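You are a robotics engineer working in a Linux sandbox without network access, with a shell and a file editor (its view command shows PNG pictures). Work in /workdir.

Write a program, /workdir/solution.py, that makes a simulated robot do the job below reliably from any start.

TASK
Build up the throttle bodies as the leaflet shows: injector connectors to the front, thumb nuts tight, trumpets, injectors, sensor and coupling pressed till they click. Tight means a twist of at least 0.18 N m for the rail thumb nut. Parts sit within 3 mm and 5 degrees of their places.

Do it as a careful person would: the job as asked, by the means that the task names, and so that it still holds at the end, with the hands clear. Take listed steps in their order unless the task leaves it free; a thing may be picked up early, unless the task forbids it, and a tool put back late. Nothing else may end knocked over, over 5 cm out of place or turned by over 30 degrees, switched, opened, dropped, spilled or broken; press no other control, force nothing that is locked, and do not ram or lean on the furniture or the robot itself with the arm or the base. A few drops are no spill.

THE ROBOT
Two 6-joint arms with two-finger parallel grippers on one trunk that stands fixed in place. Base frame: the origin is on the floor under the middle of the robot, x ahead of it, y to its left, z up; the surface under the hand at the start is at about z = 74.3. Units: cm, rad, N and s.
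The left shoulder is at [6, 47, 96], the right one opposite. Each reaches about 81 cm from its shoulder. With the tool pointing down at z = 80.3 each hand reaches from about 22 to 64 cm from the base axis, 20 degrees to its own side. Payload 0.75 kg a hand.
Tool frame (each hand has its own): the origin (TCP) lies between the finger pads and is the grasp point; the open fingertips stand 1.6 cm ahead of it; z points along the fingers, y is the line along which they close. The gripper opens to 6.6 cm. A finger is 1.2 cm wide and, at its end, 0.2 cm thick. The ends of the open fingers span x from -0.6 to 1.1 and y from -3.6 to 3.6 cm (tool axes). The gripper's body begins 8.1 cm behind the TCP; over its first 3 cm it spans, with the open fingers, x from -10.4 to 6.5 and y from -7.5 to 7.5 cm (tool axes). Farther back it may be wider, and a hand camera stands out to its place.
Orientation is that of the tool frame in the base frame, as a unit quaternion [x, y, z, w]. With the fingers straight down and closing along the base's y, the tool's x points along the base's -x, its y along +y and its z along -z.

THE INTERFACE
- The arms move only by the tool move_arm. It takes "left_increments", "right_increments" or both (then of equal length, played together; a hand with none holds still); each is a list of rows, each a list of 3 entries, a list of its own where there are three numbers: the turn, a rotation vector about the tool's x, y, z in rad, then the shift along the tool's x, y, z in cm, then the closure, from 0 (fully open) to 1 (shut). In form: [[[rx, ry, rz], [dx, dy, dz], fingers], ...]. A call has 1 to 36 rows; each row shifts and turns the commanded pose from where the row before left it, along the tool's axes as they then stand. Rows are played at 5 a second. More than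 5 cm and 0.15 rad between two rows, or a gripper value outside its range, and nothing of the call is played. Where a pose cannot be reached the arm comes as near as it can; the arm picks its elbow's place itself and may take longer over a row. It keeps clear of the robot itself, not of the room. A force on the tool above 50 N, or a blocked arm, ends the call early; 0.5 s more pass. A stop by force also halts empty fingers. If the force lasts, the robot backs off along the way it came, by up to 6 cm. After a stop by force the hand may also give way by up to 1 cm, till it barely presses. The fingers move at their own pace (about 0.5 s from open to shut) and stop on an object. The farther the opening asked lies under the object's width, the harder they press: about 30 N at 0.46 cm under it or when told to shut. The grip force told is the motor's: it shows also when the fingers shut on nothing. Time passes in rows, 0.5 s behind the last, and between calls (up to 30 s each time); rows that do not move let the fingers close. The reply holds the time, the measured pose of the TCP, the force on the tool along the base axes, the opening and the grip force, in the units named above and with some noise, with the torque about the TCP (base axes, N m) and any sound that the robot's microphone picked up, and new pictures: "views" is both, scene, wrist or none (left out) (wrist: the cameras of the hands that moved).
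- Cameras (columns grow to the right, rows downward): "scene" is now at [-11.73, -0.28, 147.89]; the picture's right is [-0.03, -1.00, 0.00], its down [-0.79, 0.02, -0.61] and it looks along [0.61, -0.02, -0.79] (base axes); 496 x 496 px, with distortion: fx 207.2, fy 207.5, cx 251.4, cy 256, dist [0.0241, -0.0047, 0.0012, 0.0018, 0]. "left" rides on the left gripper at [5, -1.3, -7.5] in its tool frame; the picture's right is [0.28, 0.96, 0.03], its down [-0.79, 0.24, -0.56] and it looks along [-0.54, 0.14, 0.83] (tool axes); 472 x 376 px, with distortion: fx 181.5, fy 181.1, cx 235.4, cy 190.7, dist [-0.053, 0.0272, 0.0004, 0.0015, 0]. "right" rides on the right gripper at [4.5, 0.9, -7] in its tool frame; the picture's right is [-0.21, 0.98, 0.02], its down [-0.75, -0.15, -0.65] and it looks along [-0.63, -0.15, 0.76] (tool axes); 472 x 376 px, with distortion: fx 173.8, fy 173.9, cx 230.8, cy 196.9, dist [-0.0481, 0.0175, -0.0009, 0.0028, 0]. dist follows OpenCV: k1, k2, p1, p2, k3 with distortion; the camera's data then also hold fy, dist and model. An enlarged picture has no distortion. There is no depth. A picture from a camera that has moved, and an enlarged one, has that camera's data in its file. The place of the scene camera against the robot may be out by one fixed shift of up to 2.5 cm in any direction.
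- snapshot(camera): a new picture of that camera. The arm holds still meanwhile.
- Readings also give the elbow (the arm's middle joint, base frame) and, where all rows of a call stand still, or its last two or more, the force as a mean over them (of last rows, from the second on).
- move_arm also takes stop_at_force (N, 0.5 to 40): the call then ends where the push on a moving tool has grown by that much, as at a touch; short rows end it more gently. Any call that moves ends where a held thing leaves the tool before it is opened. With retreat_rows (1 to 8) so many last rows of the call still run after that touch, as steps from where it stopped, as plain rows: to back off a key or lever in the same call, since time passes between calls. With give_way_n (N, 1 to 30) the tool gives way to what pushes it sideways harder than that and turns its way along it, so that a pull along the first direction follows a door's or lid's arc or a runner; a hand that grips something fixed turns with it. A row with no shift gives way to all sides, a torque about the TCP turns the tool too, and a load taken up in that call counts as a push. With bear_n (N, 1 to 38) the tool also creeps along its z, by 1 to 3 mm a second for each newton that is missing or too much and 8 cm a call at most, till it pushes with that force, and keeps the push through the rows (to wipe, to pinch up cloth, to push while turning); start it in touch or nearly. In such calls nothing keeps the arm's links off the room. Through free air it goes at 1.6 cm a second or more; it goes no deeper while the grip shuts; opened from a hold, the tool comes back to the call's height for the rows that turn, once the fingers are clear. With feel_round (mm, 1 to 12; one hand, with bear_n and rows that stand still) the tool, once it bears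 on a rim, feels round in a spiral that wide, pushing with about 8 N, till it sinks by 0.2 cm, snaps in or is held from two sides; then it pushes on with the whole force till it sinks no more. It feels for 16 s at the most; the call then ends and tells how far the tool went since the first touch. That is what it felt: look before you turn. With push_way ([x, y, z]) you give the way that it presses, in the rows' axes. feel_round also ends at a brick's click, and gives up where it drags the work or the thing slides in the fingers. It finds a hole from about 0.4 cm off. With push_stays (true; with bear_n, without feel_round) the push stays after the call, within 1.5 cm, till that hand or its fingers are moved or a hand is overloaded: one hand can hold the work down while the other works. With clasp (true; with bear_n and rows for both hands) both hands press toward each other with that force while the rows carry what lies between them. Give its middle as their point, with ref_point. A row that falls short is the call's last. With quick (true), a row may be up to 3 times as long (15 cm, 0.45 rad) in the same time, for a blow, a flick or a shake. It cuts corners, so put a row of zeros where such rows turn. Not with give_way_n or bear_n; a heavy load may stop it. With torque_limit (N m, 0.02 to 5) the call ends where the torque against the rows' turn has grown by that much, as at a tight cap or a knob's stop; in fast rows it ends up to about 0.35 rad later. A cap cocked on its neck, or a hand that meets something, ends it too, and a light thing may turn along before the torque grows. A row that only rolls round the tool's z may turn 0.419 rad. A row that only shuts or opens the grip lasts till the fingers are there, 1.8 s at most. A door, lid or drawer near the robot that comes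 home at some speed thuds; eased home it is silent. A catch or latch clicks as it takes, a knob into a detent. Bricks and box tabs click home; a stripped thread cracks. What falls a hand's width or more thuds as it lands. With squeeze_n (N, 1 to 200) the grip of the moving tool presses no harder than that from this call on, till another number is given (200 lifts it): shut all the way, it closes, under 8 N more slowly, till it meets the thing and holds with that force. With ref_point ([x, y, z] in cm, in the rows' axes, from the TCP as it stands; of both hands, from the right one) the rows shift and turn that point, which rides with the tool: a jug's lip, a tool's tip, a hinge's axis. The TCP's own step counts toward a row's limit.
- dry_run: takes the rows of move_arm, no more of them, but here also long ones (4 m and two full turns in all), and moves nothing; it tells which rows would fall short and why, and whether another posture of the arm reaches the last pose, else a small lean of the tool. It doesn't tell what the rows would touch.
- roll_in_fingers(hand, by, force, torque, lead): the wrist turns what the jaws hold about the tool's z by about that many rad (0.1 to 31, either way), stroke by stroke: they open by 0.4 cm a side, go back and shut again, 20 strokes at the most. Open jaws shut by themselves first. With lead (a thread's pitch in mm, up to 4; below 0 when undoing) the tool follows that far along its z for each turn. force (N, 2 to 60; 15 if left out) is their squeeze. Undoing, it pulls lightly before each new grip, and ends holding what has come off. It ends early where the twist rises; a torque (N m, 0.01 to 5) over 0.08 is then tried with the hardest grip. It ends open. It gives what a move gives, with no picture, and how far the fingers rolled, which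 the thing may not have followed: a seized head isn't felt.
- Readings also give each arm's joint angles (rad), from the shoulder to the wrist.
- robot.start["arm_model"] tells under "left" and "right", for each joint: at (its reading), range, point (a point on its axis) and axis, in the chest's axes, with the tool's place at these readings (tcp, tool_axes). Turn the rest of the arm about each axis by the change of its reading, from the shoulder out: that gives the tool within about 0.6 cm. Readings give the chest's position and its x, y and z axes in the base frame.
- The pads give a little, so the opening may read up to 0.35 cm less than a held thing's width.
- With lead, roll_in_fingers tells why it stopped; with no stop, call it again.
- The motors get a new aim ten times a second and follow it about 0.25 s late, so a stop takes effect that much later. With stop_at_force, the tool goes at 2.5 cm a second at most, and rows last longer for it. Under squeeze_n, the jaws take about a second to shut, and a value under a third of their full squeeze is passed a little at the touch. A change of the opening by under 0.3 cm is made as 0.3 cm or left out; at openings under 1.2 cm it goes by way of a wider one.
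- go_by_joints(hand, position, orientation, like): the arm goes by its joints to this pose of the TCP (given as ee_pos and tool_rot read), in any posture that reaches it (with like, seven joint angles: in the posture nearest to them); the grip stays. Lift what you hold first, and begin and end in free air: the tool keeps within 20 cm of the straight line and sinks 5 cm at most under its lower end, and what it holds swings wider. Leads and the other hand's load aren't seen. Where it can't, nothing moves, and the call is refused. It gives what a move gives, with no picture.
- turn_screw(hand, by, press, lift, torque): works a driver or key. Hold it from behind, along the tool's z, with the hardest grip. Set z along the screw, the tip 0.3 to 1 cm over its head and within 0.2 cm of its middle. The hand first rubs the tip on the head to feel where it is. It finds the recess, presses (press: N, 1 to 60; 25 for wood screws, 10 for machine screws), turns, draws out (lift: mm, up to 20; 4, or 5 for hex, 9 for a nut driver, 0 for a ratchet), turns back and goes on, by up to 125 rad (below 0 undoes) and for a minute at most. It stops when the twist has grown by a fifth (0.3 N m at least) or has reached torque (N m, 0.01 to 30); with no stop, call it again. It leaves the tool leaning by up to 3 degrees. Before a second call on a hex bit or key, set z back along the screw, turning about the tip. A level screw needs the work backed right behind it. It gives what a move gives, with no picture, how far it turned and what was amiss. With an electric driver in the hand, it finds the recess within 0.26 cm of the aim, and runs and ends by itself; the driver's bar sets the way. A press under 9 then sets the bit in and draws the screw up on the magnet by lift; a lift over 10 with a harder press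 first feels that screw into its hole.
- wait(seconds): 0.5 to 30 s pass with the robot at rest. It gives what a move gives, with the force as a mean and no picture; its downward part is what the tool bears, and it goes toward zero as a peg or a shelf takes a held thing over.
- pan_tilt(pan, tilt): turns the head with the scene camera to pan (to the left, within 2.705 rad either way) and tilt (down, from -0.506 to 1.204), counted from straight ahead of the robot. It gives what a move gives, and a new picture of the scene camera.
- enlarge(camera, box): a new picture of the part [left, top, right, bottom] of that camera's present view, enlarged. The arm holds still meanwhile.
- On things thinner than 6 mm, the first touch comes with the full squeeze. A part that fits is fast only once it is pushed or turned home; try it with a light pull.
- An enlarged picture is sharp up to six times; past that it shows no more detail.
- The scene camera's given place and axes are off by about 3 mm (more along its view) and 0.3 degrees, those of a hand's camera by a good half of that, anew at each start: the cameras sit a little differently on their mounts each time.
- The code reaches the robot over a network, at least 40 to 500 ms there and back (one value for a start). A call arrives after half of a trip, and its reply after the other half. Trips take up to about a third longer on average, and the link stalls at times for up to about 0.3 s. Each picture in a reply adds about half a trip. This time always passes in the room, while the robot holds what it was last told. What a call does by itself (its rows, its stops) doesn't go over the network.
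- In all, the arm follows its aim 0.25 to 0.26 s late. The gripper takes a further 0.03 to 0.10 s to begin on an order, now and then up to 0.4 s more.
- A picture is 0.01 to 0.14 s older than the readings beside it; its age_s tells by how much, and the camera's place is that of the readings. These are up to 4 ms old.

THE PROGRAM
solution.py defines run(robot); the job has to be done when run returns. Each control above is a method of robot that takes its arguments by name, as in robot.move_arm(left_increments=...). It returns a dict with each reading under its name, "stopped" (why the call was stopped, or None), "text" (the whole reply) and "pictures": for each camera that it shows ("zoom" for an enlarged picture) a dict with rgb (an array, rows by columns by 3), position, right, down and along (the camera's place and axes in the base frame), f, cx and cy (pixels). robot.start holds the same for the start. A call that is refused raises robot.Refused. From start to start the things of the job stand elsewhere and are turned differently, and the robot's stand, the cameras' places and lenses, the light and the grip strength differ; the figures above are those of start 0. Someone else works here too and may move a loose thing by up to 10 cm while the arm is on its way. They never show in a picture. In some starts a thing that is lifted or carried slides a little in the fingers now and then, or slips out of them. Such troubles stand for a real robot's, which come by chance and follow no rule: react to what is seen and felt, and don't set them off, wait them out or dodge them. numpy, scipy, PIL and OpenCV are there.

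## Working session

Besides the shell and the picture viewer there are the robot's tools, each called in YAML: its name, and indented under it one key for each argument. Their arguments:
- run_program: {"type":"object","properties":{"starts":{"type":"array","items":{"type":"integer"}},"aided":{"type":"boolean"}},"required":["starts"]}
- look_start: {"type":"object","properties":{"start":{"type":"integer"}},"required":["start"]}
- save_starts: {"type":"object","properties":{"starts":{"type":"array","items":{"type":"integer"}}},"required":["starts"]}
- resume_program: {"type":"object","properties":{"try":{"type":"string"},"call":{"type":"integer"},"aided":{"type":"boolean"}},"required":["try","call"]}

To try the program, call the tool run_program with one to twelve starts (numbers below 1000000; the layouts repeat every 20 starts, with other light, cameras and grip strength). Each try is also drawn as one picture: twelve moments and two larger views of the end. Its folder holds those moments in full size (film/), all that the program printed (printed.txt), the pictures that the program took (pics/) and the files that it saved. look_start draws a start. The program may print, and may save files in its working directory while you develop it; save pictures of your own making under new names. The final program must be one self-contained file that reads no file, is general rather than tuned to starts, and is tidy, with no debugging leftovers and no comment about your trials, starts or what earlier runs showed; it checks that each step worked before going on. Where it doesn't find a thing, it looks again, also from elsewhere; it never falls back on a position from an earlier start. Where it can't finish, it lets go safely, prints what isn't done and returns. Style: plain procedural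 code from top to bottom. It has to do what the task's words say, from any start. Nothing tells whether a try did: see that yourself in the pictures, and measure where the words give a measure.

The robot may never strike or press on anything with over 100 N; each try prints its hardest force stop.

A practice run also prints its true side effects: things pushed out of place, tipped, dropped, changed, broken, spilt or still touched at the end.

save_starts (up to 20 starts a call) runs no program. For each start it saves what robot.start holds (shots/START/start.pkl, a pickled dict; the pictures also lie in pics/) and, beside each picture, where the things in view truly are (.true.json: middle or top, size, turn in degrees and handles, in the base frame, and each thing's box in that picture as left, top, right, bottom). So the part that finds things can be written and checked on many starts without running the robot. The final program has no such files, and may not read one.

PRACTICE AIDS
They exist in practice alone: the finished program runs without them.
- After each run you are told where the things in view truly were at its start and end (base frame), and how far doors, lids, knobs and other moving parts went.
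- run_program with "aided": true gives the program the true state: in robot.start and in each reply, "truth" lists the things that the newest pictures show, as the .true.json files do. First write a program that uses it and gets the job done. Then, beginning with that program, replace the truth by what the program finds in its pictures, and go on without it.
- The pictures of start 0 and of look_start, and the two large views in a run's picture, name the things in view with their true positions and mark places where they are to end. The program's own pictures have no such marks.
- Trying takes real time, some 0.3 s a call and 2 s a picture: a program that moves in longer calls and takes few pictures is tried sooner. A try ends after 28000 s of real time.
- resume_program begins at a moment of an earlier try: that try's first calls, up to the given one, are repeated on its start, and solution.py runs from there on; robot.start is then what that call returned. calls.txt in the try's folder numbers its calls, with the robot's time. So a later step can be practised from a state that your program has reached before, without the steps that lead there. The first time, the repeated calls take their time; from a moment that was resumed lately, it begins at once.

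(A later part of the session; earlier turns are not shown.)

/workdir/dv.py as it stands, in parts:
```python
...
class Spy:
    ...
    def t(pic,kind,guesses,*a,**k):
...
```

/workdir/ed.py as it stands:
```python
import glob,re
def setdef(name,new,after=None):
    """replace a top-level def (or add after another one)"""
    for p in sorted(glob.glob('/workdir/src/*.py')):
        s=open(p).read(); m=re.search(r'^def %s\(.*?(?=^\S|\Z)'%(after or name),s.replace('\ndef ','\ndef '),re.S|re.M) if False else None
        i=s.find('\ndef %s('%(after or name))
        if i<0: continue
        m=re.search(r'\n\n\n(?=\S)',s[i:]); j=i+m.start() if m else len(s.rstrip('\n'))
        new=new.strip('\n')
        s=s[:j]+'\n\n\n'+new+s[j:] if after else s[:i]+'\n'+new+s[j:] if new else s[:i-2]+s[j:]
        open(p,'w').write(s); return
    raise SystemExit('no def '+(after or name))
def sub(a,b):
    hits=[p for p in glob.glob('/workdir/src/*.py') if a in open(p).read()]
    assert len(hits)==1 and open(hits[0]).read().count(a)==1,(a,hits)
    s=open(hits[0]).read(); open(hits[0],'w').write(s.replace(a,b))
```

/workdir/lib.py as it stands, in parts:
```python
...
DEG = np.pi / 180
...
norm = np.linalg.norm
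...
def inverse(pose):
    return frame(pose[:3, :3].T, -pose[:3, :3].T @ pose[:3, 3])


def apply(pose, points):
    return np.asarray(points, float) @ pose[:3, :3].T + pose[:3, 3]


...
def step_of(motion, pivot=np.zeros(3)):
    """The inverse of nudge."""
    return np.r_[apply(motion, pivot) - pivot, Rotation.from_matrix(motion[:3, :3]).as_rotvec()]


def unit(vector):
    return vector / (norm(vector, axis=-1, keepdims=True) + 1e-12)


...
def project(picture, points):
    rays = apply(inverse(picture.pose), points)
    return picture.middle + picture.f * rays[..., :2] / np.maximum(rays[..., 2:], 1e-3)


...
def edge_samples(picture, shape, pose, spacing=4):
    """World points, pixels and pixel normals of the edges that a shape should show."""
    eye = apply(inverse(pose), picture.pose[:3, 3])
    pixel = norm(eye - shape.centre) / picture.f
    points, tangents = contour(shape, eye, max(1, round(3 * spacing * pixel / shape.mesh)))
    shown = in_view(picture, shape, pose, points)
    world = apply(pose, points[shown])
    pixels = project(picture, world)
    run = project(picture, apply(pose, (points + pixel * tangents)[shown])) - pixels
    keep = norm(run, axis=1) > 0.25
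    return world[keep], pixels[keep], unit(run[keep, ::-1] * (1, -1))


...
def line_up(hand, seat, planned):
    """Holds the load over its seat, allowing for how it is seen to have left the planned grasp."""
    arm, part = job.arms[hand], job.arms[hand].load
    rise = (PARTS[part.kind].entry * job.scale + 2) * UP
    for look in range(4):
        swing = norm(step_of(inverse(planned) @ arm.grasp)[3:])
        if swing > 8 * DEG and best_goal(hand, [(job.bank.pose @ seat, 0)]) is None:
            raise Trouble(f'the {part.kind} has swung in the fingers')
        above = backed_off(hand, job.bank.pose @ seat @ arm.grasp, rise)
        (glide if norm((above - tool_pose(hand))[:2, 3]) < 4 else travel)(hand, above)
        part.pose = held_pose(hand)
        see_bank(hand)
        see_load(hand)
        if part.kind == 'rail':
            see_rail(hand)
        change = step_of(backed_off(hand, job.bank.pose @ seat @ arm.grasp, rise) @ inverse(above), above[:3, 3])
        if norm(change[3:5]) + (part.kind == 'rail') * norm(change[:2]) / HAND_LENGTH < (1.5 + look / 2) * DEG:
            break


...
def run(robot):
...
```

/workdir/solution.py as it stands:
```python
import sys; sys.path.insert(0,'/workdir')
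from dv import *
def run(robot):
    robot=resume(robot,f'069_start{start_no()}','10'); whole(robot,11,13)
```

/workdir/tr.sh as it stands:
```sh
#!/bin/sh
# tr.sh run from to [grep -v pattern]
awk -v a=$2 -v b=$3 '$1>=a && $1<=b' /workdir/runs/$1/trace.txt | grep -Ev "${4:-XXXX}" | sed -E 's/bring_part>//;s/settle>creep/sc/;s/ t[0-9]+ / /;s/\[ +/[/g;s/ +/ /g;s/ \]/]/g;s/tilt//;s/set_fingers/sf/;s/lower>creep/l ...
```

```bash
cd /workdir && cat src/e_calibrate.py src/f_survey.py src/g_plan.py
```

```text
# ---------------------------------------------------------------- calibration

ARM_SPREAD = np.r_[[2.5 * DEG] * 6, 0.002, 0.003, 0.01, 0.01, [2] * 3, [DEG] * 3, 0.12, 0.12, 0.25, [0.2 * DEG] * 3]
LOOSE = np.array([2, 2, 2, 0.1, 0.1, 0.1])


def sighting(picture, subject, shape, pose, information):
    """What a fit tells: the subject's pose before the camera, at unit size, how firmly, and how the table shows."""
    back = inverse(picture.pose)
    pivot = apply(pose, shape.centre)
    change = np.array([step_of(back @ nudge(step, pivot) @ picture.pose) / 1e-4 for step in 1e-4 * np.eye(6)]).T
    doubt = change @ np.linalg.inv(information) @ change.T + np.diag([0.04 ** 2] * 3 + [0.002 ** 2] * 3)
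    seen = back @ pose
    seen[:3, 3] /= job.scale if subject == 'bank' else 1
    return Record(camera=picture.camera, given=picture.given, subject=subject, seen=seen,
                  weight=np.linalg.inv(np.linalg.cholesky(doubt)), grey=np.median(picture.rgb[:250], (0, 1)))


def misfit(view, values):
    """How far a sighting is from what the values predict: bank place and turn, size, and the cameras' errors."""
    errors = {'scene': values[5:8], 'left': values[8:30], 'right': values[30:]}[view.camera]
    seen = view.seen.copy()
    if view.subject == 'bank':
        seen[:3, 3] *= values[4]
        predicted = inverse(camera_pose(view.camera, view.given, errors)) @ shift(*values[:3]) @ turn(z=values[3])
    else:
        mount = job.arms[view.camera].mount
        predicted = inverse(nudge(errors[16:], mount[:3, 3]) @ mount)
    return view.weight @ step_of(predicted @ inverse(seen))


def adjust(views, rounds):
    """Improves the calibration by robust least squares over all sightings."""
    values = np.r_[job.bank.pose[:3, 3], bearing(job.bank.pose[:, 0]), job.scale,
                   job.errors['scene'], job.errors['left'], job.errors['right']]
    expected = np.r_[values[:4], 0.97, np.zeros(47)]
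    prior = np.diag(np.r_[50, 50, 50, 1, 0.04, [0.3 * DEG] * 3, ARM_SPREAD, ARM_SPREAD] ** -2.0)
    columns = {'scene': range(8), 'left': np.r_[0:5, 8:30], 'right': np.r_[0:5, 30:52]}
    for index in range(rounds):
        information, pull = prior.copy(), prior @ (expected - values)
        for view in views:
            error, slopes = misfit(view, values), np.zeros((52, 6))
            for k in columns[view.camera]:
                slopes[k] = (misfit(view, values + 1e-5 * np.eye(52)[k]) - error) / 1e-5
            trust = 1 if index == 0 and view is views[-1] else 1 / (1 + error @ error / 30)
            information += trust * slopes @ slopes.T
            pull -= trust * slopes @ error
        values = values + np.linalg.solve(information, pull)
    job.bank.pose, job.table, job.scale = shift(*values[:3]) @ turn(z=values[3]), values[2], values[4]
    job.errors = {'scene': values[5:8], 'left': values[8:30], 'right': values[30:]}


def sight_bank(camera, doubt):
    """Finds the bank in a camera whose aim may be out by that angle."""
    shape = shape_of('bank')
    centre = apply(job.bank.pose, shape.centre)
    picture = zoom(camera, centre, 15 + 35 * doubt)
    eye, guesses = picture.pose[:3, 3], []
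    for roll in np.linspace(-doubt, doubt, 2 * int(doubt / 0.03) + 3):
        pose = nudge(np.r_[0, 0, 0, roll * unit(centre - eye)], eye) @ job.bank.pose
        pixels, score = best_shift(edge_layers(picture, shape, pose, 8), 1.5 * doubt * picture.f + 10, 3)
        guesses.append((score, swing(picture, centre, pixels) @ pose))
    guesses.sort(key=lambda guess: -guess[0])
    for _, pose in guesses[:3]:
        pose, found, information = fit([picture], shape, pose, LOOSE, reaches=(14, 10, 8, 6, 4, 3, 2, 2))
        if found > 0.45:
            return sighting(picture, 'bank', shape, pose, information)
    return None


def sight_fingers(hand):
    """Finds the open fingers in their own camera, which tells how that truly sits on the hand."""
    shape = finger_shape(finger_gap(hand))
    picture = zoom(hand, apply(tool_pose(hand), FINGERTIP), 3.8)
    tool = picture.pose @ inverse(job.arms[hand].mount)
    tips = apply(tool, FINGERTIP)
    pixels, _ = best_shift(edge_layers(picture, shape, tool, 3), 0.07 * picture.f, 1)
    pose, found, information = fit([picture], shape, shift(*apply(swing(picture, tips, pixels), tips) - tips) @ tool,
                                   [0.2, 0.2, 0.4, 0.003, 0.003, 0.003], tool[:3, :3], tool)
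    return sighting(picture, 'fingers', shape, pose, information) if found > 0.45 else None


def viewpoint(hand, target, way, radius, height, roll):
    """The tool pose that shows a target to the hand's camera, with the wrist so placed against the shoulder."""
    wrist = SHOULDERS[hand] + (radius * np.cos(way), radius * np.sin(way), height)
    line = unit(target - wrist)
    return shift(*wrist) @ pointing(bearing(line), np.arccos(-line[2]), roll) @ turn(y=0.03) @ shift(z=HAND_LENGTH)


def calibrate():
    """Shows the bank to each hand's camera from many postures and works out where the arms truly are."""
    views = [view for view in [sight_bank('scene', 0.01)] if view]
    postures = ((20, 42, 24, 0), (0, 52, 22, 0), (-14, 50, 22, -60), (-25, 36, 24, -20), (0, 34, 30, 70),
                (14, 53, 21, 80), (40, 52, 16, 20), (55, 36, 18, -50))
    for hand in HANDS:
        side, count, fingers = np.sign(SHOULDERS[hand][1]), 0, []
        for way, radius, height, roll in postures:
            centre = apply(job.bank.pose, (0, 0, 4))
            way = bearing(centre - SHOULDERS[hand]) + side * way * DEG
            pose = viewpoint(hand, centre, way, radius, height, side * roll * DEG)
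            if reachable(hand, pose):
                follow(hand, [joints_for(hand, pose)])
                if len(fingers) < 3:
                    fingers += filter(None, [sight_fingers(hand)])
                view = sight_bank(hand, (8 if count == 0 else 4 if count < 3 else 2) * DEG)
                if view:
                    views.append(view)
                    adjust(views, 2)
                    count += 1
        follow(hand, [joints_for(hand, rest_pose(hand))])
        if count < 4:
            raise Trouble(f"the {hand} hand's camera does not make out the bank")
        views += fingers
        adjust(views, 3)
        job.greys[hand] = np.mean([view.grey for view in views if view.camera == hand], 0)


# ---------------------------------------------------------------- finding things

# Per kind: how many there are, the colour that gives it away, and how it may lie: (tilt, roll, height, turns to try).
LOOKS = {
    'bank': (1, 'k', [(0, 0, -3, 60), (0, 0, 0, 60), (0, 0, 3, 60)]),
    'rail': (1, 'r', [(0, 0, 0, 45), (90, 0, 0, 60)]),
    'long trumpet': (1, 'a', [(0, 0, 0, 1), (180, 0, 0, 1), (85, 0, 0, 30)]),
    'short trumpet': (2, 'b', [(0, 0, 0, 1), (180, 0, 0, 1), (83, 0, 0, 30)]),
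    'ring': (3, 'o', [(0, 0, 0, 1)]),
    'injector': (3, 'g', [(0, 0, 0.6, 24), (90, 90, 0, 30), (90, -90, 0, 30)]),
    'sensor': (1, 'y', [(0, 0, 0.6, 1), (90, 0, 0, 30)]),
    'coupling': (1, 'y', [(0, 0, 0, 1), (90, 0, 0, 30)]),
    'nut': (2, 'k', [(0, 0, 0, 1), (180, 0, 0, 1), (90, 0, 0, 20)]),
}
PEGS = ('sensor', 'injector')


def things_of(kind):
    return [thing for thing in job.things if thing.kind == kind]


def loose_parts(*kinds):
    return [thing for thing in job.things if thing.seat is None and thing.kind in (kinds or LOOKS)]


def forget(thing):
    job.things = [other for other in job.things if other is not thing]


def centre_of(thing):
    return apply(thing.pose, shape_of(thing.kind).centre)


def footprint(thing):
    return apply(thing.pose, shape_of(thing.kind).cloud[::10])[:, :2]


def screen(picture, *left_out):
    """Tells a picture what may stand in the way: the other things and the hands."""
    picture.screens = [(shape_of(thing.kind), thing.pose) for thing in job.things
                       if not any(thing is other for other in left_out)]
    if picture.camera in HANDS:
        picture.screens.append((finger_shape(finger_gap(picture.camera) - 0.1), tool_pose(picture.camera)))
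    else:
        picture.screens += [(shape(finger_gap(hand)), tool_pose(hand))
                            for hand in HANDS for shape in (finger_shape, hand_shape)]
    return picture


def close_up(camera, thing, margin=0.6):
    return screen(zoom(camera, centre_of(thing), shape_of(thing.kind).radius + margin), thing)


def move_bank(pose):
    for thing in job.things:
        if thing.seat is not None:
            thing.pose = pose @ thing.seat


def level(pose):
    return shift(*pose[:2, 3], job.table) @ turn(z=bearing(pose[:, 0]))


def bank_in(view):
    """The bank's pose and score in a picture of the head camera."""
    return match(screen(view, job.bank), 'bank', [level(job.bank.pose)], 2, [2, 2, 0.05, 0.002, 0.002, 0.1])


def see_bank(hand):
    """Fits the bank afresh as this hand's camera has it, which is steadily a little off from the head's.

    If little of it shows, the head's camera has to confirm that it has not moved.
    """
    offsets, picture = job.arms[hand].offsets, close_up(hand, job.bank)
    guess = job.surveyed @ nudge(np.median(offsets or np.zeros((1, 6)), 0), 5 * UP)
    spread = np.array([1, 1, 0.5, 0.02, 0.02, 0.05]) / (3 if offsets else 1)
    pose, score = match(picture, 'bank', [guess], 0.1, spread)
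    if score < SURE + 0.08 or not offsets:
        for way in circle(0.9, 1):
            other, better = match(picture, 'bank', [shift(*way) @ guess], 0.6, spread * (3, 3, 1, 1, 1, 1))
            if better > score + 0.02:
                pose, score = other, better
    if score > SURE:
        offsets.append(step_of(inverse(job.surveyed) @ pose, 5 * UP))
    elif score < SURE - 0.1:
        seen, score = bank_in(close_up('scene', job.bank))
        if score < SURE - 0.1 or norm((seen - job.surveyed)[:2, 3]) > 0.8:
            raise Trouble('the bank is not where it was')
        pose = guess if offsets else pose
    move_bank(pose)


def resting_poses(kind, floor):
    """The poses in which a thing may lie on a floor of this height."""
    for tilt, roll, height, count in LOOKS[kind][2]:
        pose = turn(x=tilt * DEG) @ turn(z=roll * DEG) @ shift(*-shape_of(kind).centre)
        pose = shift(z=floor + height * job.scale - apply(pose, shape_of(kind).cloud)[:, 2].min()) @ pose
        yield from (turn(z=2 * np.pi * k / count) @ pose for k in range(count))


def patches(picture, kind):
    """The places on the table that show a thing's colour where no known thing accounts for it."""
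    shape, colour, eye = shape_of(kind), LOOKS[kind][1], picture.pose[:3, 3]
    mask = (colour_maps(picture)[colour] > 0.5).astype(np.uint8)
    for body, pose in picture.screens:
        points = apply(pose, body.skin[~np.isin(body.colours, list('ksS')) | (colour == 'k')])
        for pixel, far in zip(np.clip(project(picture, points), -99, 999), norm(points - eye, axis=1)):
            cv2.circle(mask, (int(pixel[0]), int(pixel[1])), int((0.3 + body.mesh / 2) * picture.f / far + 1), 0, -1)
    _, _, stats, middles = cv2.connectedComponentsWithStats(cv2.morphologyEx(mask, cv2.MORPH_CLOSE, np.ones((3, 3))))
    places = at_height(picture, middles[1:], job.table + 1)
    shares = stats[1:, 4] * (norm(places - eye, axis=1) / picture.f / shape.mesh) ** 2 / np.sum(shape.colours == colour)
    keep = (shares > 0.04) & (shares < 0.9) & (abs(places[:, :2] - (46, 0)) < (33, 72)).all(1)
    return places[keep][np.argsort(-shares[keep])][:10]


def identify(camera, kind, place):
    """Tries a kind's resting poses on a close-up of a place; gives the best one and its score."""
    shape = shape_of(kind)
    picture = screen(zoom(camera, place, shape.radius + 2), *things_of('bank') * (kind == 'bank'))
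    on_plate = kind != 'bank' and (abs(apply(inverse(job.bank.pose), place)[:2]) < (14, 5)).all()
    guesses = []
    for pose in resting_poses(kind, job.table + 0.8 * on_plate):
        middle = apply(pose, shape.skin[shape.colours == LOOKS[kind][1]].mean(0))
        guesses.append(shift(*at_height(picture, project(picture, place), middle[2]) - middle) @ pose)
    depth = 3 if kind == 'bank' else 0.1
    pose, score = match(picture, kind, guesses, min(6, 0.8 * shape.radius), [3, 3, depth, 0.004, 0.004, 0.3])
    return pose, score * plainness(picture, shape, pose)


def find_bank(views, *finds):
    """Finds the bank by its black plate, wherever it stands, unless one of the given finds is better."""
    for view in views:
        view.screens = []
    finds += tuple(identify('scene', 'bank', place) for view in views for place in patches(view, 'bank'))
    pose, score = max(finds, key=lambda find: find[1], default=(None, 0))
    if score < SURE - 0.1:
        raise Trouble('the bank is not to be seen')
    return pose


def is_known(part, eye):
    """Whether a find is just a known thing again, or one of its kind further along the line of sight."""
    place = centre_of(part)
    return any(norm(np.cross(centre_of(thing) - eye, unit(place - eye)) if thing.kind == part.kind
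                    else centre_of(thing) - place) < 1.5 for thing in job.things)


def find_parts(views, kind):
    """Adds the missing parts of a kind that these views show."""
    finds, tried = [], []
    while len(things_of(kind)) < LOOKS[kind][0]:
        for view in views:
            for place in patches(screen(view), kind):
                if all(norm(place - other) > 1 for other in tried):
                    tried.append(place)
                    pose, score = identify(view.camera, kind, place)
                    doubt = 0.08 * (place[0] > 72) + 0.04 * (pose[2, 2] < 0.9)
                    finds.append((score - doubt, Record(kind=kind, pose=pose, seat=None)))
        finds = [(score, part) for score, part in finds if score > SURE and not is_known(part, views[0].pose[:3, 3])]
        if not finds:
            return
        job.things.append(max(finds, key=lambda find: find[0])[1])


def find_rack():
    """The rack is under the injectors that stand in it."""
    feet = [part.pose[:3, 3] for part in things_of('injector') if part.pose[2, 2] > 0.9 and part.seat is None]
    if len(feet) > 1 and not things_of('rack'):
        rack = Record(kind='rack', pose=level(shift(*np.mean(feet, 0)) @ turn(z=bearing(feet[1] - feet[0]))), seat=None)
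        rack.pose, _ = match(close_up('scene', rack, 3), 'rack', [rack.pose], 4, [3, 3, 0.1, 0.004, 0.004, 0.05])
        job.things.append(rack)


def find_missing(views):
    for kind in list(LOOKS)[1:]:
        find_parts(views, kind)
        find_rack()
    return [kind for kind in LOOKS if len(things_of(kind)) < LOOKS[kind][0]]


def table_views():
    return [zoom('scene', (48, y, job.table), 28) for y in (0, 40, -40)]


def still_there(views, thing):
    """Checks a loose thing in the view that has it nearest the middle; one that is hidden there is trusted."""
    view = screen(min(views, key=lambda view: abs(project(view, centre_of(thing))[0] - view.rgb.shape[1] / 2)), thing)
    shape = shape_of(thing.kind)
    if in_view(view, shape, thing.pose, shape.skin[::5]).mean() < 0.15 or centre_of(thing)[0] < 23:
        return True
    return match(view, thing.kind, [thing.pose], 0.6, [0.5, 0.5, 0.1, 0.004, 0.004, 0.05])[1] > SURE


def survey(wanted=()):
    """Brings the list of things up to date. Where a wanted kind is short, the hands' cameras search the table too."""
    for hand in HANDS:
        park(hand)
    views = table_views()
    pose, score = bank_in(views[0])
    if score < SURE + 0.08:
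        pose = find_bank(views, (pose, score))
        pose = shift(*at_height(views[0], project(views[0], pose[:3, 3]), job.table) - pose[:3, 3]) @ pose
    job.surveyed, job.shaken = level(pose), False
    move_bank(job.surveyed)
    for part in loose_parts():
        if not any(part is arm.load for arm in job.arms.values()) and not still_there(views, part):
            forget(part)
    missing = find_missing(views)
    for (x, y), hand in product(((46, 8), (26, 18), (60, 30), (40, 56)), HANDS):
        if set(missing) & set(wanted):
            target = np.array([x, np.sign(SHOULDERS[hand][1]) * y, job.table])
            line = (target - SHOULDERS[hand])[:2]
            if job.arms[hand].load is None:
                job.arms[hand].closure = 0.0
            travel(hand, viewpoint(hand, target, bearing(line), min(norm(line), 50), 22, 0))
            missing = find_missing([zoom(hand, target, 40)])
            park(hand)


# ---------------------------------------------------------------- planning

# Per part: the height at which it is gripped; how far the fingertips reach past that; its width there; the opening
# that clears it; how far above its seat it first meets the bank; and below what height it has entered.
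PARTS = {
    'sensor': Record(grip=2.4, bite=0.7, width=2.2, opening=3.4, entry=1.2, entered=0.8),
    'injector': Record(grip=4.9, bite=0.5, width=1.25, opening=2.4, entry=1.2, entered=0.8),
    'rail': Record(grip=1.4, bite=0.8, width=2.0, opening=3.2, entry=3.6, entered=2.6),
    'nut': Record(grip=1.0, bite=0.55, width=2.55, opening=3.8, entry=1.6, entered=1.25),
    'coupling': Record(grip=1.5, bite=0.7, width=1.8, opening=3.0, entry=1.2, entered=1.0),
    'ring': Record(grip=0.4, bite=0.25, width=4.6, opening=0.9, entry=0, entered=0),
    'short trumpet': Record(grip=3.85, bite=1.0, width=5.5, opening=6.6, entry=1.0, entered=0.7),
    'long trumpet': Record(grip=6.05, bite=1.0, width=5.5, opening=6.6, entry=1.0, entered=0.7),
}
NIPPLE = Record(grip=2.7, bite=0.4, width=0.8, opening=2.4, entry=0)
STEM = Record(grip=5.15, bite=0.45, width=1.25, opening=2.4, entry=1.2)
TUBE = Record(grip=1.6, bite=0.8, width=4.6, opening=6.6, entry=0)
BELLY = Record(grip=1.8, bite=0.5, width=4.6, opening=5.8, entry=0)
NECK = 1.7
TABLE_SIDE = 62  # how far the table surely reaches to either side of the middle of the laid-out parts


def hand_shape(gap):
    """The hand behind its fingers' ends, roughly."""
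    key = 'hand', round(gap, 1)
    if key not in job.shapes:
        blocks = [box((-2.6, 2.8), (side * (gap / 2 + 0.3), side * (gap / 2 + 2.3)), (-8, -3), 'k') for side in (1, -1)]
        blocks += [box((-3, 3), (-7.5, 7.5), (-10, -8.1), 'k'), box((-10.4, -3), (-2.6, 2.6), (-12, -8.1), 'k'),
                   box((3.3, 7), (-3, 3), (-10, -6.8), 'k'), box((-3, 3), (-3, 3), (-23, -10), 'k')]
        job.shapes[key] = make_shape([], blocks, mesh=2.0)
    return job.shapes[key]


def surroundings(*left_out):
    """A search tree of the skins of all things but these."""
    return cKDTree(np.vstack([apply(thing.pose, shape_of(thing.kind).cloud) for thing in job.things
                              if not any(thing is other for other in left_out)]))


def distance(tree, points, limit=2.5):
    return min(limit, tree.query(points, distance_upper_bound=limit)[0].min())


def deck_room(hand, points):
    """How far points keep from the robot's deck."""
    x, _, z = (points - shoulder(hand)).T
    return np.maximum(x - 13.5, z + 12).min()


def clearance(hand, pose, gap, tree, load=None):
    """How much room the hand has to spare: to the things, the table and the robot's deck."""
    fingers, body = apply(pose, finger_shape(round(gap, 1)).cloud[::5]), apply(pose, hand_shape(gap).cloud)
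    if load is not None:
        fingers = np.vstack([fingers, apply(pose, load)])
    return min(distance(tree, fingers), distance(tree, body, 3.3) - 0.8, body[:, 2].min() - job.table - 0.6,
               deck_room(hand, np.vstack([fingers, body])) - 0.8)


def raised(hand, pose, height):
    """The pose so much higher, and drawn in if the arm would not reach that."""
    wrist = apply(pose, (0, 0, -HAND_LENGTH)) + height * UP - shoulder(hand)
    excess = norm(wrist[:2]) - np.sqrt(max((STRETCH + 0.4) ** 2 - wrist[2] ** 2, 0))
    return shift(*-max(excess, 0) * unit(wrist[:2]), height) @ pose


def travel(hand, pose):
    """Takes the hand and its load to a pose: up, over whatever lies between, and down."""
    arm, start = job.arms[hand], tool_pose(hand)
    tree, gap = surroundings(arm.load), max(finger_gap(hand), OPEN * (1 - arm.closure))
    load = apply(inverse(arm.grasp), shape_of(arm.load.kind).cloud[::8]) if arm.load else None
    for top in pose[2, 3] + np.arange(2, 24, 2):
        rise, fall = ([joints_for(hand, raised(hand, end, height))
                       for height in np.linspace(0, max(top - end[2, 3], 0), int(max(top - end[2, 3], 0) / 2.5 + 1.9))]
                      for end in (start, pose))
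        across = np.linspace(rise[-1], fall[-1], int(max(abs(fall[-1] - rise[-1]) * (24, 24, 16, 10, 10, 9))) + 2)
        if all(clearance(hand, true_pose(hand, joints, job.errors[hand]), gap, tree, load) > 2.3 for joints in across):
            break
    follow(hand, np.clip(rise[1:] + list(across) + fall[::-1], LOWEST - 0.1, HIGHEST + 0.02), pace=4.5)
    if arm.load:
        arm.load.pose = held_pose(hand)


def park(hand):
    if norm(step_of(inverse(rest_pose(hand)) @ tool_pose(hand))[:3]) > 4:
        travel(hand, rest_pose(hand))


def grasps(part, data, most_lean):
    """Ways to hold a part, as tool poses in its frame."""
    up = part.pose[2, :3]
    if data is PARTS['rail']:
        turns = [shift(x=x * job.scale) @ turn(z=way) for x, way in product((-2.2, 2.2), (0, np.pi)) if up[2] > 0.7]
    elif abs(up[2]) < 0.7:
        turns = [turn(z=bearing(up) + roll * DEG) @ turn(y=np.pi / 2) @ turn(z=way)
                 for way, roll in product((0, np.pi), range(-45, 46, 15) if data is BELLY else [0])]
    else:
        turns = [turn(x=np.pi * (up[2] < 0)) @ turn(z=way * DEG) for way in range(0, 360, 15)]
    foot = apply(part.pose, shape_of(part.kind).cloud)[:, 2].min()
    tips = FINGERTIP + np.array(list(product((-0.5, 0.5), (-data.opening / 2, data.opening / 2), [0])))
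    for axes, lean in product(turns, range(-16, most_lean + 1, 8)):
        grasp = shift(z=data.grip * job.scale) @ axes @ pointing(0, lean * DEG) @ shift(*(data.bite * UP - FINGERTIP))
        yield shift(*up * max(0, foot + 0.15 - apply(part.pose @ grasp, tips)[:, 2].min())) @ grasp


def posture_cost(hand, pose, gap, tree, known):
    """How awkward a tool pose is; infinite where the arm cannot take it."""
    key = hand, gap, (pose.round(2) + 0.0).tobytes()
    if key not in known:
        known[key] = np.inf
        if pose[2, 2] < -0.45 and reachable(hand, pose) and reachable(hand, shift(z=3) @ pose):
            room = clearance(hand, pose, gap, tree)
            if room > 0.25:
                span = norm(apply(pose, (0, 0, -HAND_LENGTH)) - shoulder(hand))
                known[key] = (0.6 / min(room, 1.5) ** 2 + max(0, span - 55.5) ** 2 / 5 + 5.5 * (1 + pose[2, 2])
                              + (joints_for(hand, pose)[5] / 5) ** 2 + 0.15 * (pose[2, 0] > 0.05) + 8 * abs(pose[2, 1]))
    return known[key]


def grip_data(part, far):
    """Where a part is to be gripped.

    To be righted or fetched from afar, the rail may be taken by its nipple and a lying trumpet aslant round its belly.
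    A trumpet that stands on its bell is taken by its tube. An injector in its socket is taken high by its stem, since
    fingers that shut on its shoulder may make it click.
    """
    if 'trumpet' in part.kind and part.pose[2, 2] < (0.7 if far else -0.7):
        return TUBE if part.pose[2, 2] < -0.7 else BELLY
    if part.kind == 'injector' and part.seat is not None:
        return STEM
    return NIPPLE if part.kind == 'rail' and far else PARTS[part.kind]


def plan(part, goals, hands=HANDS, far=False):
    """The cheapest hand and grasp that take a part to one of these (pose, cost) goals; the cost may be infinite."""
    data, tree, known = grip_data(part, far), surroundings(part), {}
    best, opening = Record(cost=np.inf), max(data.opening, data.width)
    options = [(posture_cost(hand, part.pose @ grasp, opening, tree, known), hand, grasp)
               for hand, grasp in product(hands, grasps(part, data, 16 if part.kind == 'ring' and not far else 56))]
    for (cost, hand, grasp), (goal, extra) in product(sorted(options, key=lambda option: option[0]), goals):
        if cost + extra + 0.3 < best.cost:
            total = cost + extra + posture_cost(hand, goal @ grasp, opening - 0.4, tree, known)
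            if total < best.cost:
                best = Record(part=part, data=data, hand=hand, grasp=grasp, goal=goal, cost=total)
    return best


def best_goal(hand, goals):
    """The goal that a hand's load is most easily taken to, or None. It is a little more lenient than a plan."""
    arm, tree = job.arms[hand], surroundings(job.arms[hand].load)
    costs = [extra + min(posture_cost(hand, shift(z=rise) @ goal @ arm.grasp, finger_gap(hand) + wider, tree, {})
                         for rise, wider in ((0.3, 0), (-0.2, 0.9))) for goal, extra in goals]
    return goals[np.argmin(costs)][0] if min(costs, default=np.inf) < np.inf else None


def fitting_hands(part, goals):
    """The hands that could take a part to one of some goals, if it lay ready for them."""
    data, tree = PARTS[part.kind], surroundings(part)
    poses = [goal @ grasp for (goal, _), grasp in product(goals, grasps(part, data, 48))]
    return [hand for hand in HANDS if any(posture_cost(hand, pose, data.opening, tree, {}) < np.inf for pose in poses)]


def seat_goals(kind, seat):
    """The poses in which a part may be set on its seat. An injector that faces wrongly has to be set again.

    A peg, which cannot be stood on the table to be gripped anew, goes in a little aslant if need be.
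    """
    spins = range(0, 360, 180 if kind == 'rail' else 30)
    slants = [(0, 0)] + list(7 * DEG * circle(1, 1)) * (kind in PEGS)
    return [(job.bank.pose @ seat @ turn(*slant) @ turn(z=spin * DEG),
             6 * (kind == 'injector' and spin != 0) + 12 * any(slant)) for slant, spin in product(slants, spins)]


def free_goals(part, shunned=(), hands=HANDS):
    """Free places on the table near a part and some hands: upright if that can be, else lying ready to be righted."""
    rests = [pose for pose in resting_poses(part.kind, job.table) if pose[2, 2] < 0.9 or part.kind not in PEGS]
    rests = [max(rests, key=lambda pose: pose[2, 2]), min(rests, key=lambda pose: abs(pose[2, 2]))]
    tree, place, goals = surroundings(part), centre_of(part)[:2], []
    data = NIPPLE if part.kind == 'rail' else PARTS[part.kind]
    ground, lane = cKDTree(tree.data[::3, :2]), cKDTree(np.vstack([swept_by([job.bank.pose]), *shunned]))
    inverted = part.pose[2, 2] < -0.7
    for rest in rests[:1] if part.pose[2, 2] > 0.7 or part.kind in PEGS else rests[1:] if inverted else rests:
        lying, some = rest[2, 2] < 0.9, []
        if lying and abs(part.pose[2, 2]) < 0.7:
            rest = rest @ turn(z=bearing(rest[2]) - bearing(part.pose[2]))
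        ways = sorted(grasps(Record(kind=part.kind, pose=rest), data, 48), key=lambda way: way[2, 2]) if lying else []
        righting = ways[:2] + ways[-2:] if inverted else ways[:2]
        for x, y, spin in product(range(27, 60, 4), range(-58, 59, 4), range(0, 360, 30)):
            pose, hand = shift(x, y) @ turn(z=spin * DEG) @ rest, nearest_hand((x, y), hands)
            outline, span = apply(pose, shape_of(part.kind).cloud[::60])[:, :2], norm(shoulder(hand)[:2] - (x, y))
            handy = 28 < span < 63 and abs(y - job.middle) < TABLE_SIDE
            if handy and distance(ground, outline, 4) > 3.5 and distance(lane, outline, 6) > 5:
                cost = norm(place - (x, y)) / 30 + ((span - 43) / 20) ** 2
                cost += max(56, span, norm(shoulder(nearest_hand(place))[:2] - (x, y))) - 56
                cost += sum(4 + min(15, posture_cost(hand, pose @ way, data.opening, tree, {})) for way in righting)
                some.append((pose, cost))
        goals += sorted(some, key=lambda goal: goal[1])[:72]
    rolls = range(0, 360, 30) if inverted else [0]
    return [(pose @ turn(z=roll * DEG), cost) for pose, cost in goals for roll in rolls]


def tow_goals(part):
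    """The places a hand's breadth nearer to a shoulder to which a part has a free way over the table."""
    tree, cloud, goals = surroundings(part), apply(part.pose, shape_of(part.kind).cloud[::20]), []
    line = (shoulder(nearest_hand(centre_of(part))) - centre_of(part))[:2]
    for way, length in product(circle(12, 3), (7, 12)):
        step = np.r_[length * way, 0]
        gain = norm(line) - norm(line - step[:2])
        if gain > 3 and all(distance(tree, cloud + k / 5 * step) > 0.4 * k for k in range(1, 6)):
            goals.append((shift(*step) @ part.pose, 3 - gain / 4))
    return goals
```

```bash
cd /workdir && cp lib.py solution.py && rm -rf old/src_run074 && cp -r src old/src_run074 && cat > unused.py <<'E'
import ast,sys,re
src=open('lib.py').read(); t=ast.parse(src)
names=[n.name for n in t.body if isinstance(n,(ast.FunctionDef,ast.ClassDef))]
for n in t.body:
    if isinstance(n,ast.Assign):
        for x in ast.walk(n.targets[0]):
            if isinstance(x,ast.Name): names.append(x.id)
loads=[x.id for x in ast.walk(t) if isinstance(x,ast.Name) and isinstance(x.ctx,ast.Load)]
print('unused globals',[n for n in names if n not in loads])
import builtins
for f in t.body:
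    if isinstance(f,ast.FunctionDef):
        st={x.id for x in ast.walk(f) if isinstance(x,ast.Name) and isinstance(x.ctx,ast.Store)}|{x.arg for x in ast.walk(f) if isinstance(x,ast.arg)}|{x.name for x in ast.walk(f) if isinstance(x,ast.ExceptHandler) and x.name}
        ld={x.id for x in ast.walk(f) if isinstance(x,ast.Name) and isinstance(x.ctx,ast.Load)}
        u=st-ld-{'_'}
        if u: print(f.name,'unused',u)
        m=ld-st-set(names)-set(dir(builtins))-{'np','cv2','product','Record','ConvexHull','cKDTree','Rotation'}
        if m: print(f.name,'undefined',m)
        sh=st&set(names)
        if sh: print(f.name,'shadows',sh)
E
python3 unused.py
```

```text
unused globals []
camera_pose shadows {'mount'}
edge_samples shadows {'run'}
pointing shadows {'roll'}
misfit shadows {'mount'}
sight_bank shadows {'roll'}
viewpoint shadows {'roll'}
calibrate shadows {'roll'}
resting_poses shadows {'roll'}
grasps shadows {'roll'}
free_goals shadows {'roll'}
line_up shadows {'swing'}
```

```bash
cd /workdir && cat dv.py | cut -c1-200 && grep -n "roll(" src/*.py | cut -c1-150 && grep -n "\bmount\b" src/j_run.py src/i_fit.py src/h_handle.py | cut -c1-150
```

```text
"""dev helpers: logging robot wrapper, drawing, truth"""
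import os; os.environ['OMP_NUM_THREADS']='1'
import lib, pickle, time, re, copy
from lib import *
from mont import mont
cv2.setNumThreads(1)
np.set_printoptions(suppress=True,precision=2,linewidth=200)
NAMES={'throttle body bank':'bank','air pressure sensor':'sensor','green injector':'injector','fuel rail':'rail','rail thumb nut':'nut','fuel coupling':'coupling','trumpet seal ring':'ring','short int
def start_no(): return int(re.search(r'start(\d+)',os.getcwd()).group(1))
def draw(pic,items,up=2,spacing=3):
    im=cv2.resize(pic.rgb[:,:,::-1],None,fx=up,fy=up,interpolation=cv2.INTER_CUBIC)
    for it,(shape,pose) in enumerate(items):
        for u,v in (edge_samples(pic,shape,pose,spacing)[1]+.5)*up-.5: cv2.circle(im,(int(round(u*8)),int(round(v*8))),4,[(0,255,0),(255,0,255),(255,255,0)][it%3],-1,cv2.LINE_AA,3)
    return im
def slim(p): return Record(**{**vars(p),'maps':{},'screens':[]})
def state(): return copy.deepcopy({k:v for k,v in vars(job).items() if k not in('robot','shapes')})
def restore(st,robot=None):
    vars(job).clear(); vars(job).update(copy.deepcopy(st),shapes={},robot=robot)
def true_pose_of(t,scale):
    k=NAMES[t['name']]; c=np.array(t['centre'],float); old=job.scale; job.scale=scale; sh=shape_of(k); job.scale=old
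    return shift(*c)@turn(z=t.get('yaw',0)*DEG)@shift(*-sh.centre)
LOG=dict(pics=[],states={},n=0,ims=[])
class Spy:
    def __init__(s,r,n0=0): s.r=r; s.start=r.start; s.Refused=r.Refused; LOG['n']=n0; s.truth=None
    def __getattr__(s,k):
        def f(**kw):
            LOG['n']+=1; r=getattr(s.r,k)(**kw)
            if r.get('truth'): s.truth=r['truth']
            ex={a:b for a,b in r.items() if a not in KEYS and not re.match('(left|right)_|.*allow|.*times; it',a)}
            if ex or r.get('stopped'): note('EVENT',k,ex,r.get('stopped') or '')
            return r
        return f
KEYS={'stopped','text','t','pictures','truth','chest position','chest axes','head pan, tilt'}
def callers(n=3):
    import traceback
    return [f.name for f in traceback.extract_stack() if f.filename.endswith('lib.py') and f.name not in('command','follow','persist','build','<genexpr>','<listcomp>','<lambda>')][-n:]
def note(*a):
    TRACE.write(f"{LOG['n']} "+' '.join(map(str,a))+'\n'); TRACE.flush()
def spy_track():
    t0=lib.match
    def t(pic,kind,guesses,*a,**k):
        p,q=t0(pic,kind,guesses,*a,**k); sh=shape_of(kind); c=apply(guesses[0],sh.centre); who=(callers(1) or ['-'])[0]
        if who=='still_there' and q>SURE or who=='identify' and q<SURE-.05: return p,q
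        if who=='identify': note('SEE',who,kind,apply(p,sh.centre).round(1),'up',p[2,2].round(1),'q',np.round(q,2)); return p,q
        note('SEE',who,pic.camera[0],kind,step_of(p@inverse(guesses[0]),c)*[1,1,1,57.3,57.3,57.3],'q',np.round(q,2))
        if who=='inspect': P=inverse(job.bank.pose)@p; note('SITS',kind,P[:3,3],np.degrees(P[:2,2]).round(1),np.degrees(bearing(P[:,0])).round(1))
        rec=Record(n=LOG['n'],pic=slim(pic),kind=kind,guesses=guesses,pose=p,gap=finger_gap(pic.camera) if pic.camera in HANDS else 0,tool=tool_pose(pic.camera) if pic.camera in HANDS else None,things
        pickle.dump(rec,open(f"m{LOG['n']:04d}.pkl",'wb'))
        im=draw(pic,[(sh,p)],1,7); cv2.imwrite(f"v{LOG['n']:04d}.jpg",im if pic.camera=='scene' else im[::-1,::-1]); return p,q
    lib.match=t
def mark(name): LOG['states'][name]=(LOG['n'],state()); note('MARK',name); dump()
def dump(): pickle.dump(LOG,open('log.pkl','wb'))
def status(h,ref=None,tag=''):
    a=job.arms[h]; P=tool_pose(h)@inverse(a.grasp)
    print(tag,LOG['n'],step_of(P@inverse(ref),ref[:3,3])*[1,1,1,57.3,57.3,57.3],'F',np.round(job.reply.get(h+'_mean force',job.reply[h+'_contact_force'])),'gap',finger_gap(h),((a.aim-read_joints(h))*1
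def from_truth(o):
    b=o['bank']; G=job.bank.pose@inverse(true_pose_of(b,job.scale)); job.bank.seat=np.eye(4); job.things=[job.bank]
    for t in o['truth']:
        k=NAMES.get(t['name'])
        if k and k!='bank':
            P=true_pose_of(t,job.scale)
            if t.get('tilt',0)>60: P=P@shift(z=1.7)@turn(y=np.pi/2)@shift(z=-1.7)
            job.things.append(Record(kind=k,pose=G@P,seat=None))
    R=[t.pose for t in job.things if t.kind in('sensor','injector')]
    job.things.append(Record(kind='rack',pose=frame(R[0][:3,:3],np.mean([r[:3,3] for r in R],0)-[0,0,.6]),seat=None))
def of(k): return [t for t in job.things if t.kind==k]
def spy_moves(names=('creep',),full=False):
    p0=lib.play
    def p(rows,**k):
        try: p0(rows,**k)
        finally:
            import traceback
            fn=callers()
            for h in rows:
                a=job.arms[h]; P=tool_pose(h)@inverse(a.grasp) if a.load else tool_pose(h)@shift(*FINGERTIP)
                if job.bank: P=inverse(job.bank.pose)@P
                LOG.setdefault('q',[]).append((LOG['n'],h,fn[-3:],a.aim.copy(),read_joints(h),np.r_[job.reply.get(h+'_mean force',job.reply[h+'_contact_force']),job.reply[h+'_torque']]))
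                tilt=np.degrees(np.arcsin(np.clip(P[:2,2],-1,1)))
                TRACE.write(f"{LOG['n']} t{job.reply['t']:.0f} {'>'.join(fn[-3:])} {h[0]} {a.load.kind if a.load else '-'} p{P[:3,3]} tilt{tilt.round(1)} yaw{np.degrees(bearing(P[:,0])):.1f} F{np.roun
    lib.play=p
    global TRACE; TRACE=open('trace.txt','w'); lib.print=lambda *a:note('PRINT',*a)
def resume(robot,run,name):
    n,st=pickle.load(open(f'/workdir/runs/{run}/log.pkl','rb'))['states'][name]; robot=Spy(robot,n); restore(st,robot); job.reply={**job.reply,**robot.start}; spy_track(); spy_moves(); return robot
def whole(robot,first=-2,last=99):
    t0=time.time()
    if first<-1:
        spy_track(); spy_moves(); robot=Spy(robot); lib.set_up(robot); lib.persist(lib.prepare,rounds=3); mark('-2')
    if first<0:
        if not lib.persist(lib.bring_bank): print('BANK FAILED'); last=-1
        mark('-1')
    for k,(kind,place) in enumerate(STEPS):
        if first<=k<=last:
            ok=lib.build(kind,place); mark(str(k))
            if not ok: print('FAILED',k,kind); break
    lib.persist(lib.stand_back,rounds=3)
    print('done',LOG['n'],'real',round(time.time()-t0),'cpu',round(time.process_time()))
src/d_arms.py:240:def roll(hand, angle, step=0.4, **options):
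src/i_fit.py:56:            roll(hand, error)
src/i_fit.py:122:        roll(hand, angle - read_joints(hand)[5], step=0.3)
src/i_fit.py:178:            roll(hand, 2.2 - read_joints(hand)[5], step=0.25, torque_limit=0.12)
src/i_fit.py:187:                roll(hand, 0.05)
src/i_fit.py:188:            roll(hand, -0.04)
src/i_fit.py:192:        roll(hand, -2.5 - read_joints(hand)[5])
src/j_run.py:83:def mount(kind, seat):
src/j_run.py:175:    if not persist(mount, kind, seat):
```

```bash
cd /workdir && sed -i -E 's/\broll\(hand/roll_wrist(hand/' src/d_arms.py src/i_fit.py && sed -i 's/^def mount(kind, seat)/def work_on(kind, seat)/; s/persist(mount, kind/persist(work_on, kind/' src/j_run.py && python3 - <<'E'
from ed import *
sub("""    run = project(picture, apply(pose, (points + pixel * tangents)[shown])) - pixels
    keep = norm(run, axis=1) > 0.25
    return world[keep], pixels[keep], unit(run[keep, ::-1] * (1, -1))""","""    along = project(picture, apply(pose, (points + pixel * tangents)[shown])) - pixels
    keep = norm(along, axis=1) > 0.25
    return world[keep], pixels[keep], unit(along[keep, ::-1] * (1, -1))""")
sub("""        swing = norm(step_of(inverse(planned) @ arm.grasp)[3:])
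        if swing > 8 * DEG""","""        swung = norm(step_of(inverse(planned) @ arm.grasp)[3:])
        if swung > 8 * DEG""")
E
sed -i 's/s\/mount>\/\//s\/work_on>\/\//' tr.sh; ./build.sh && python3 unused.py && awk 'length>120' lib.py; cp lib.py solution.py && rm -rf old/src_run074 && cp -r src old/src_run074; python3 -c "import solution"
```

```text
unused globals ['run']
```

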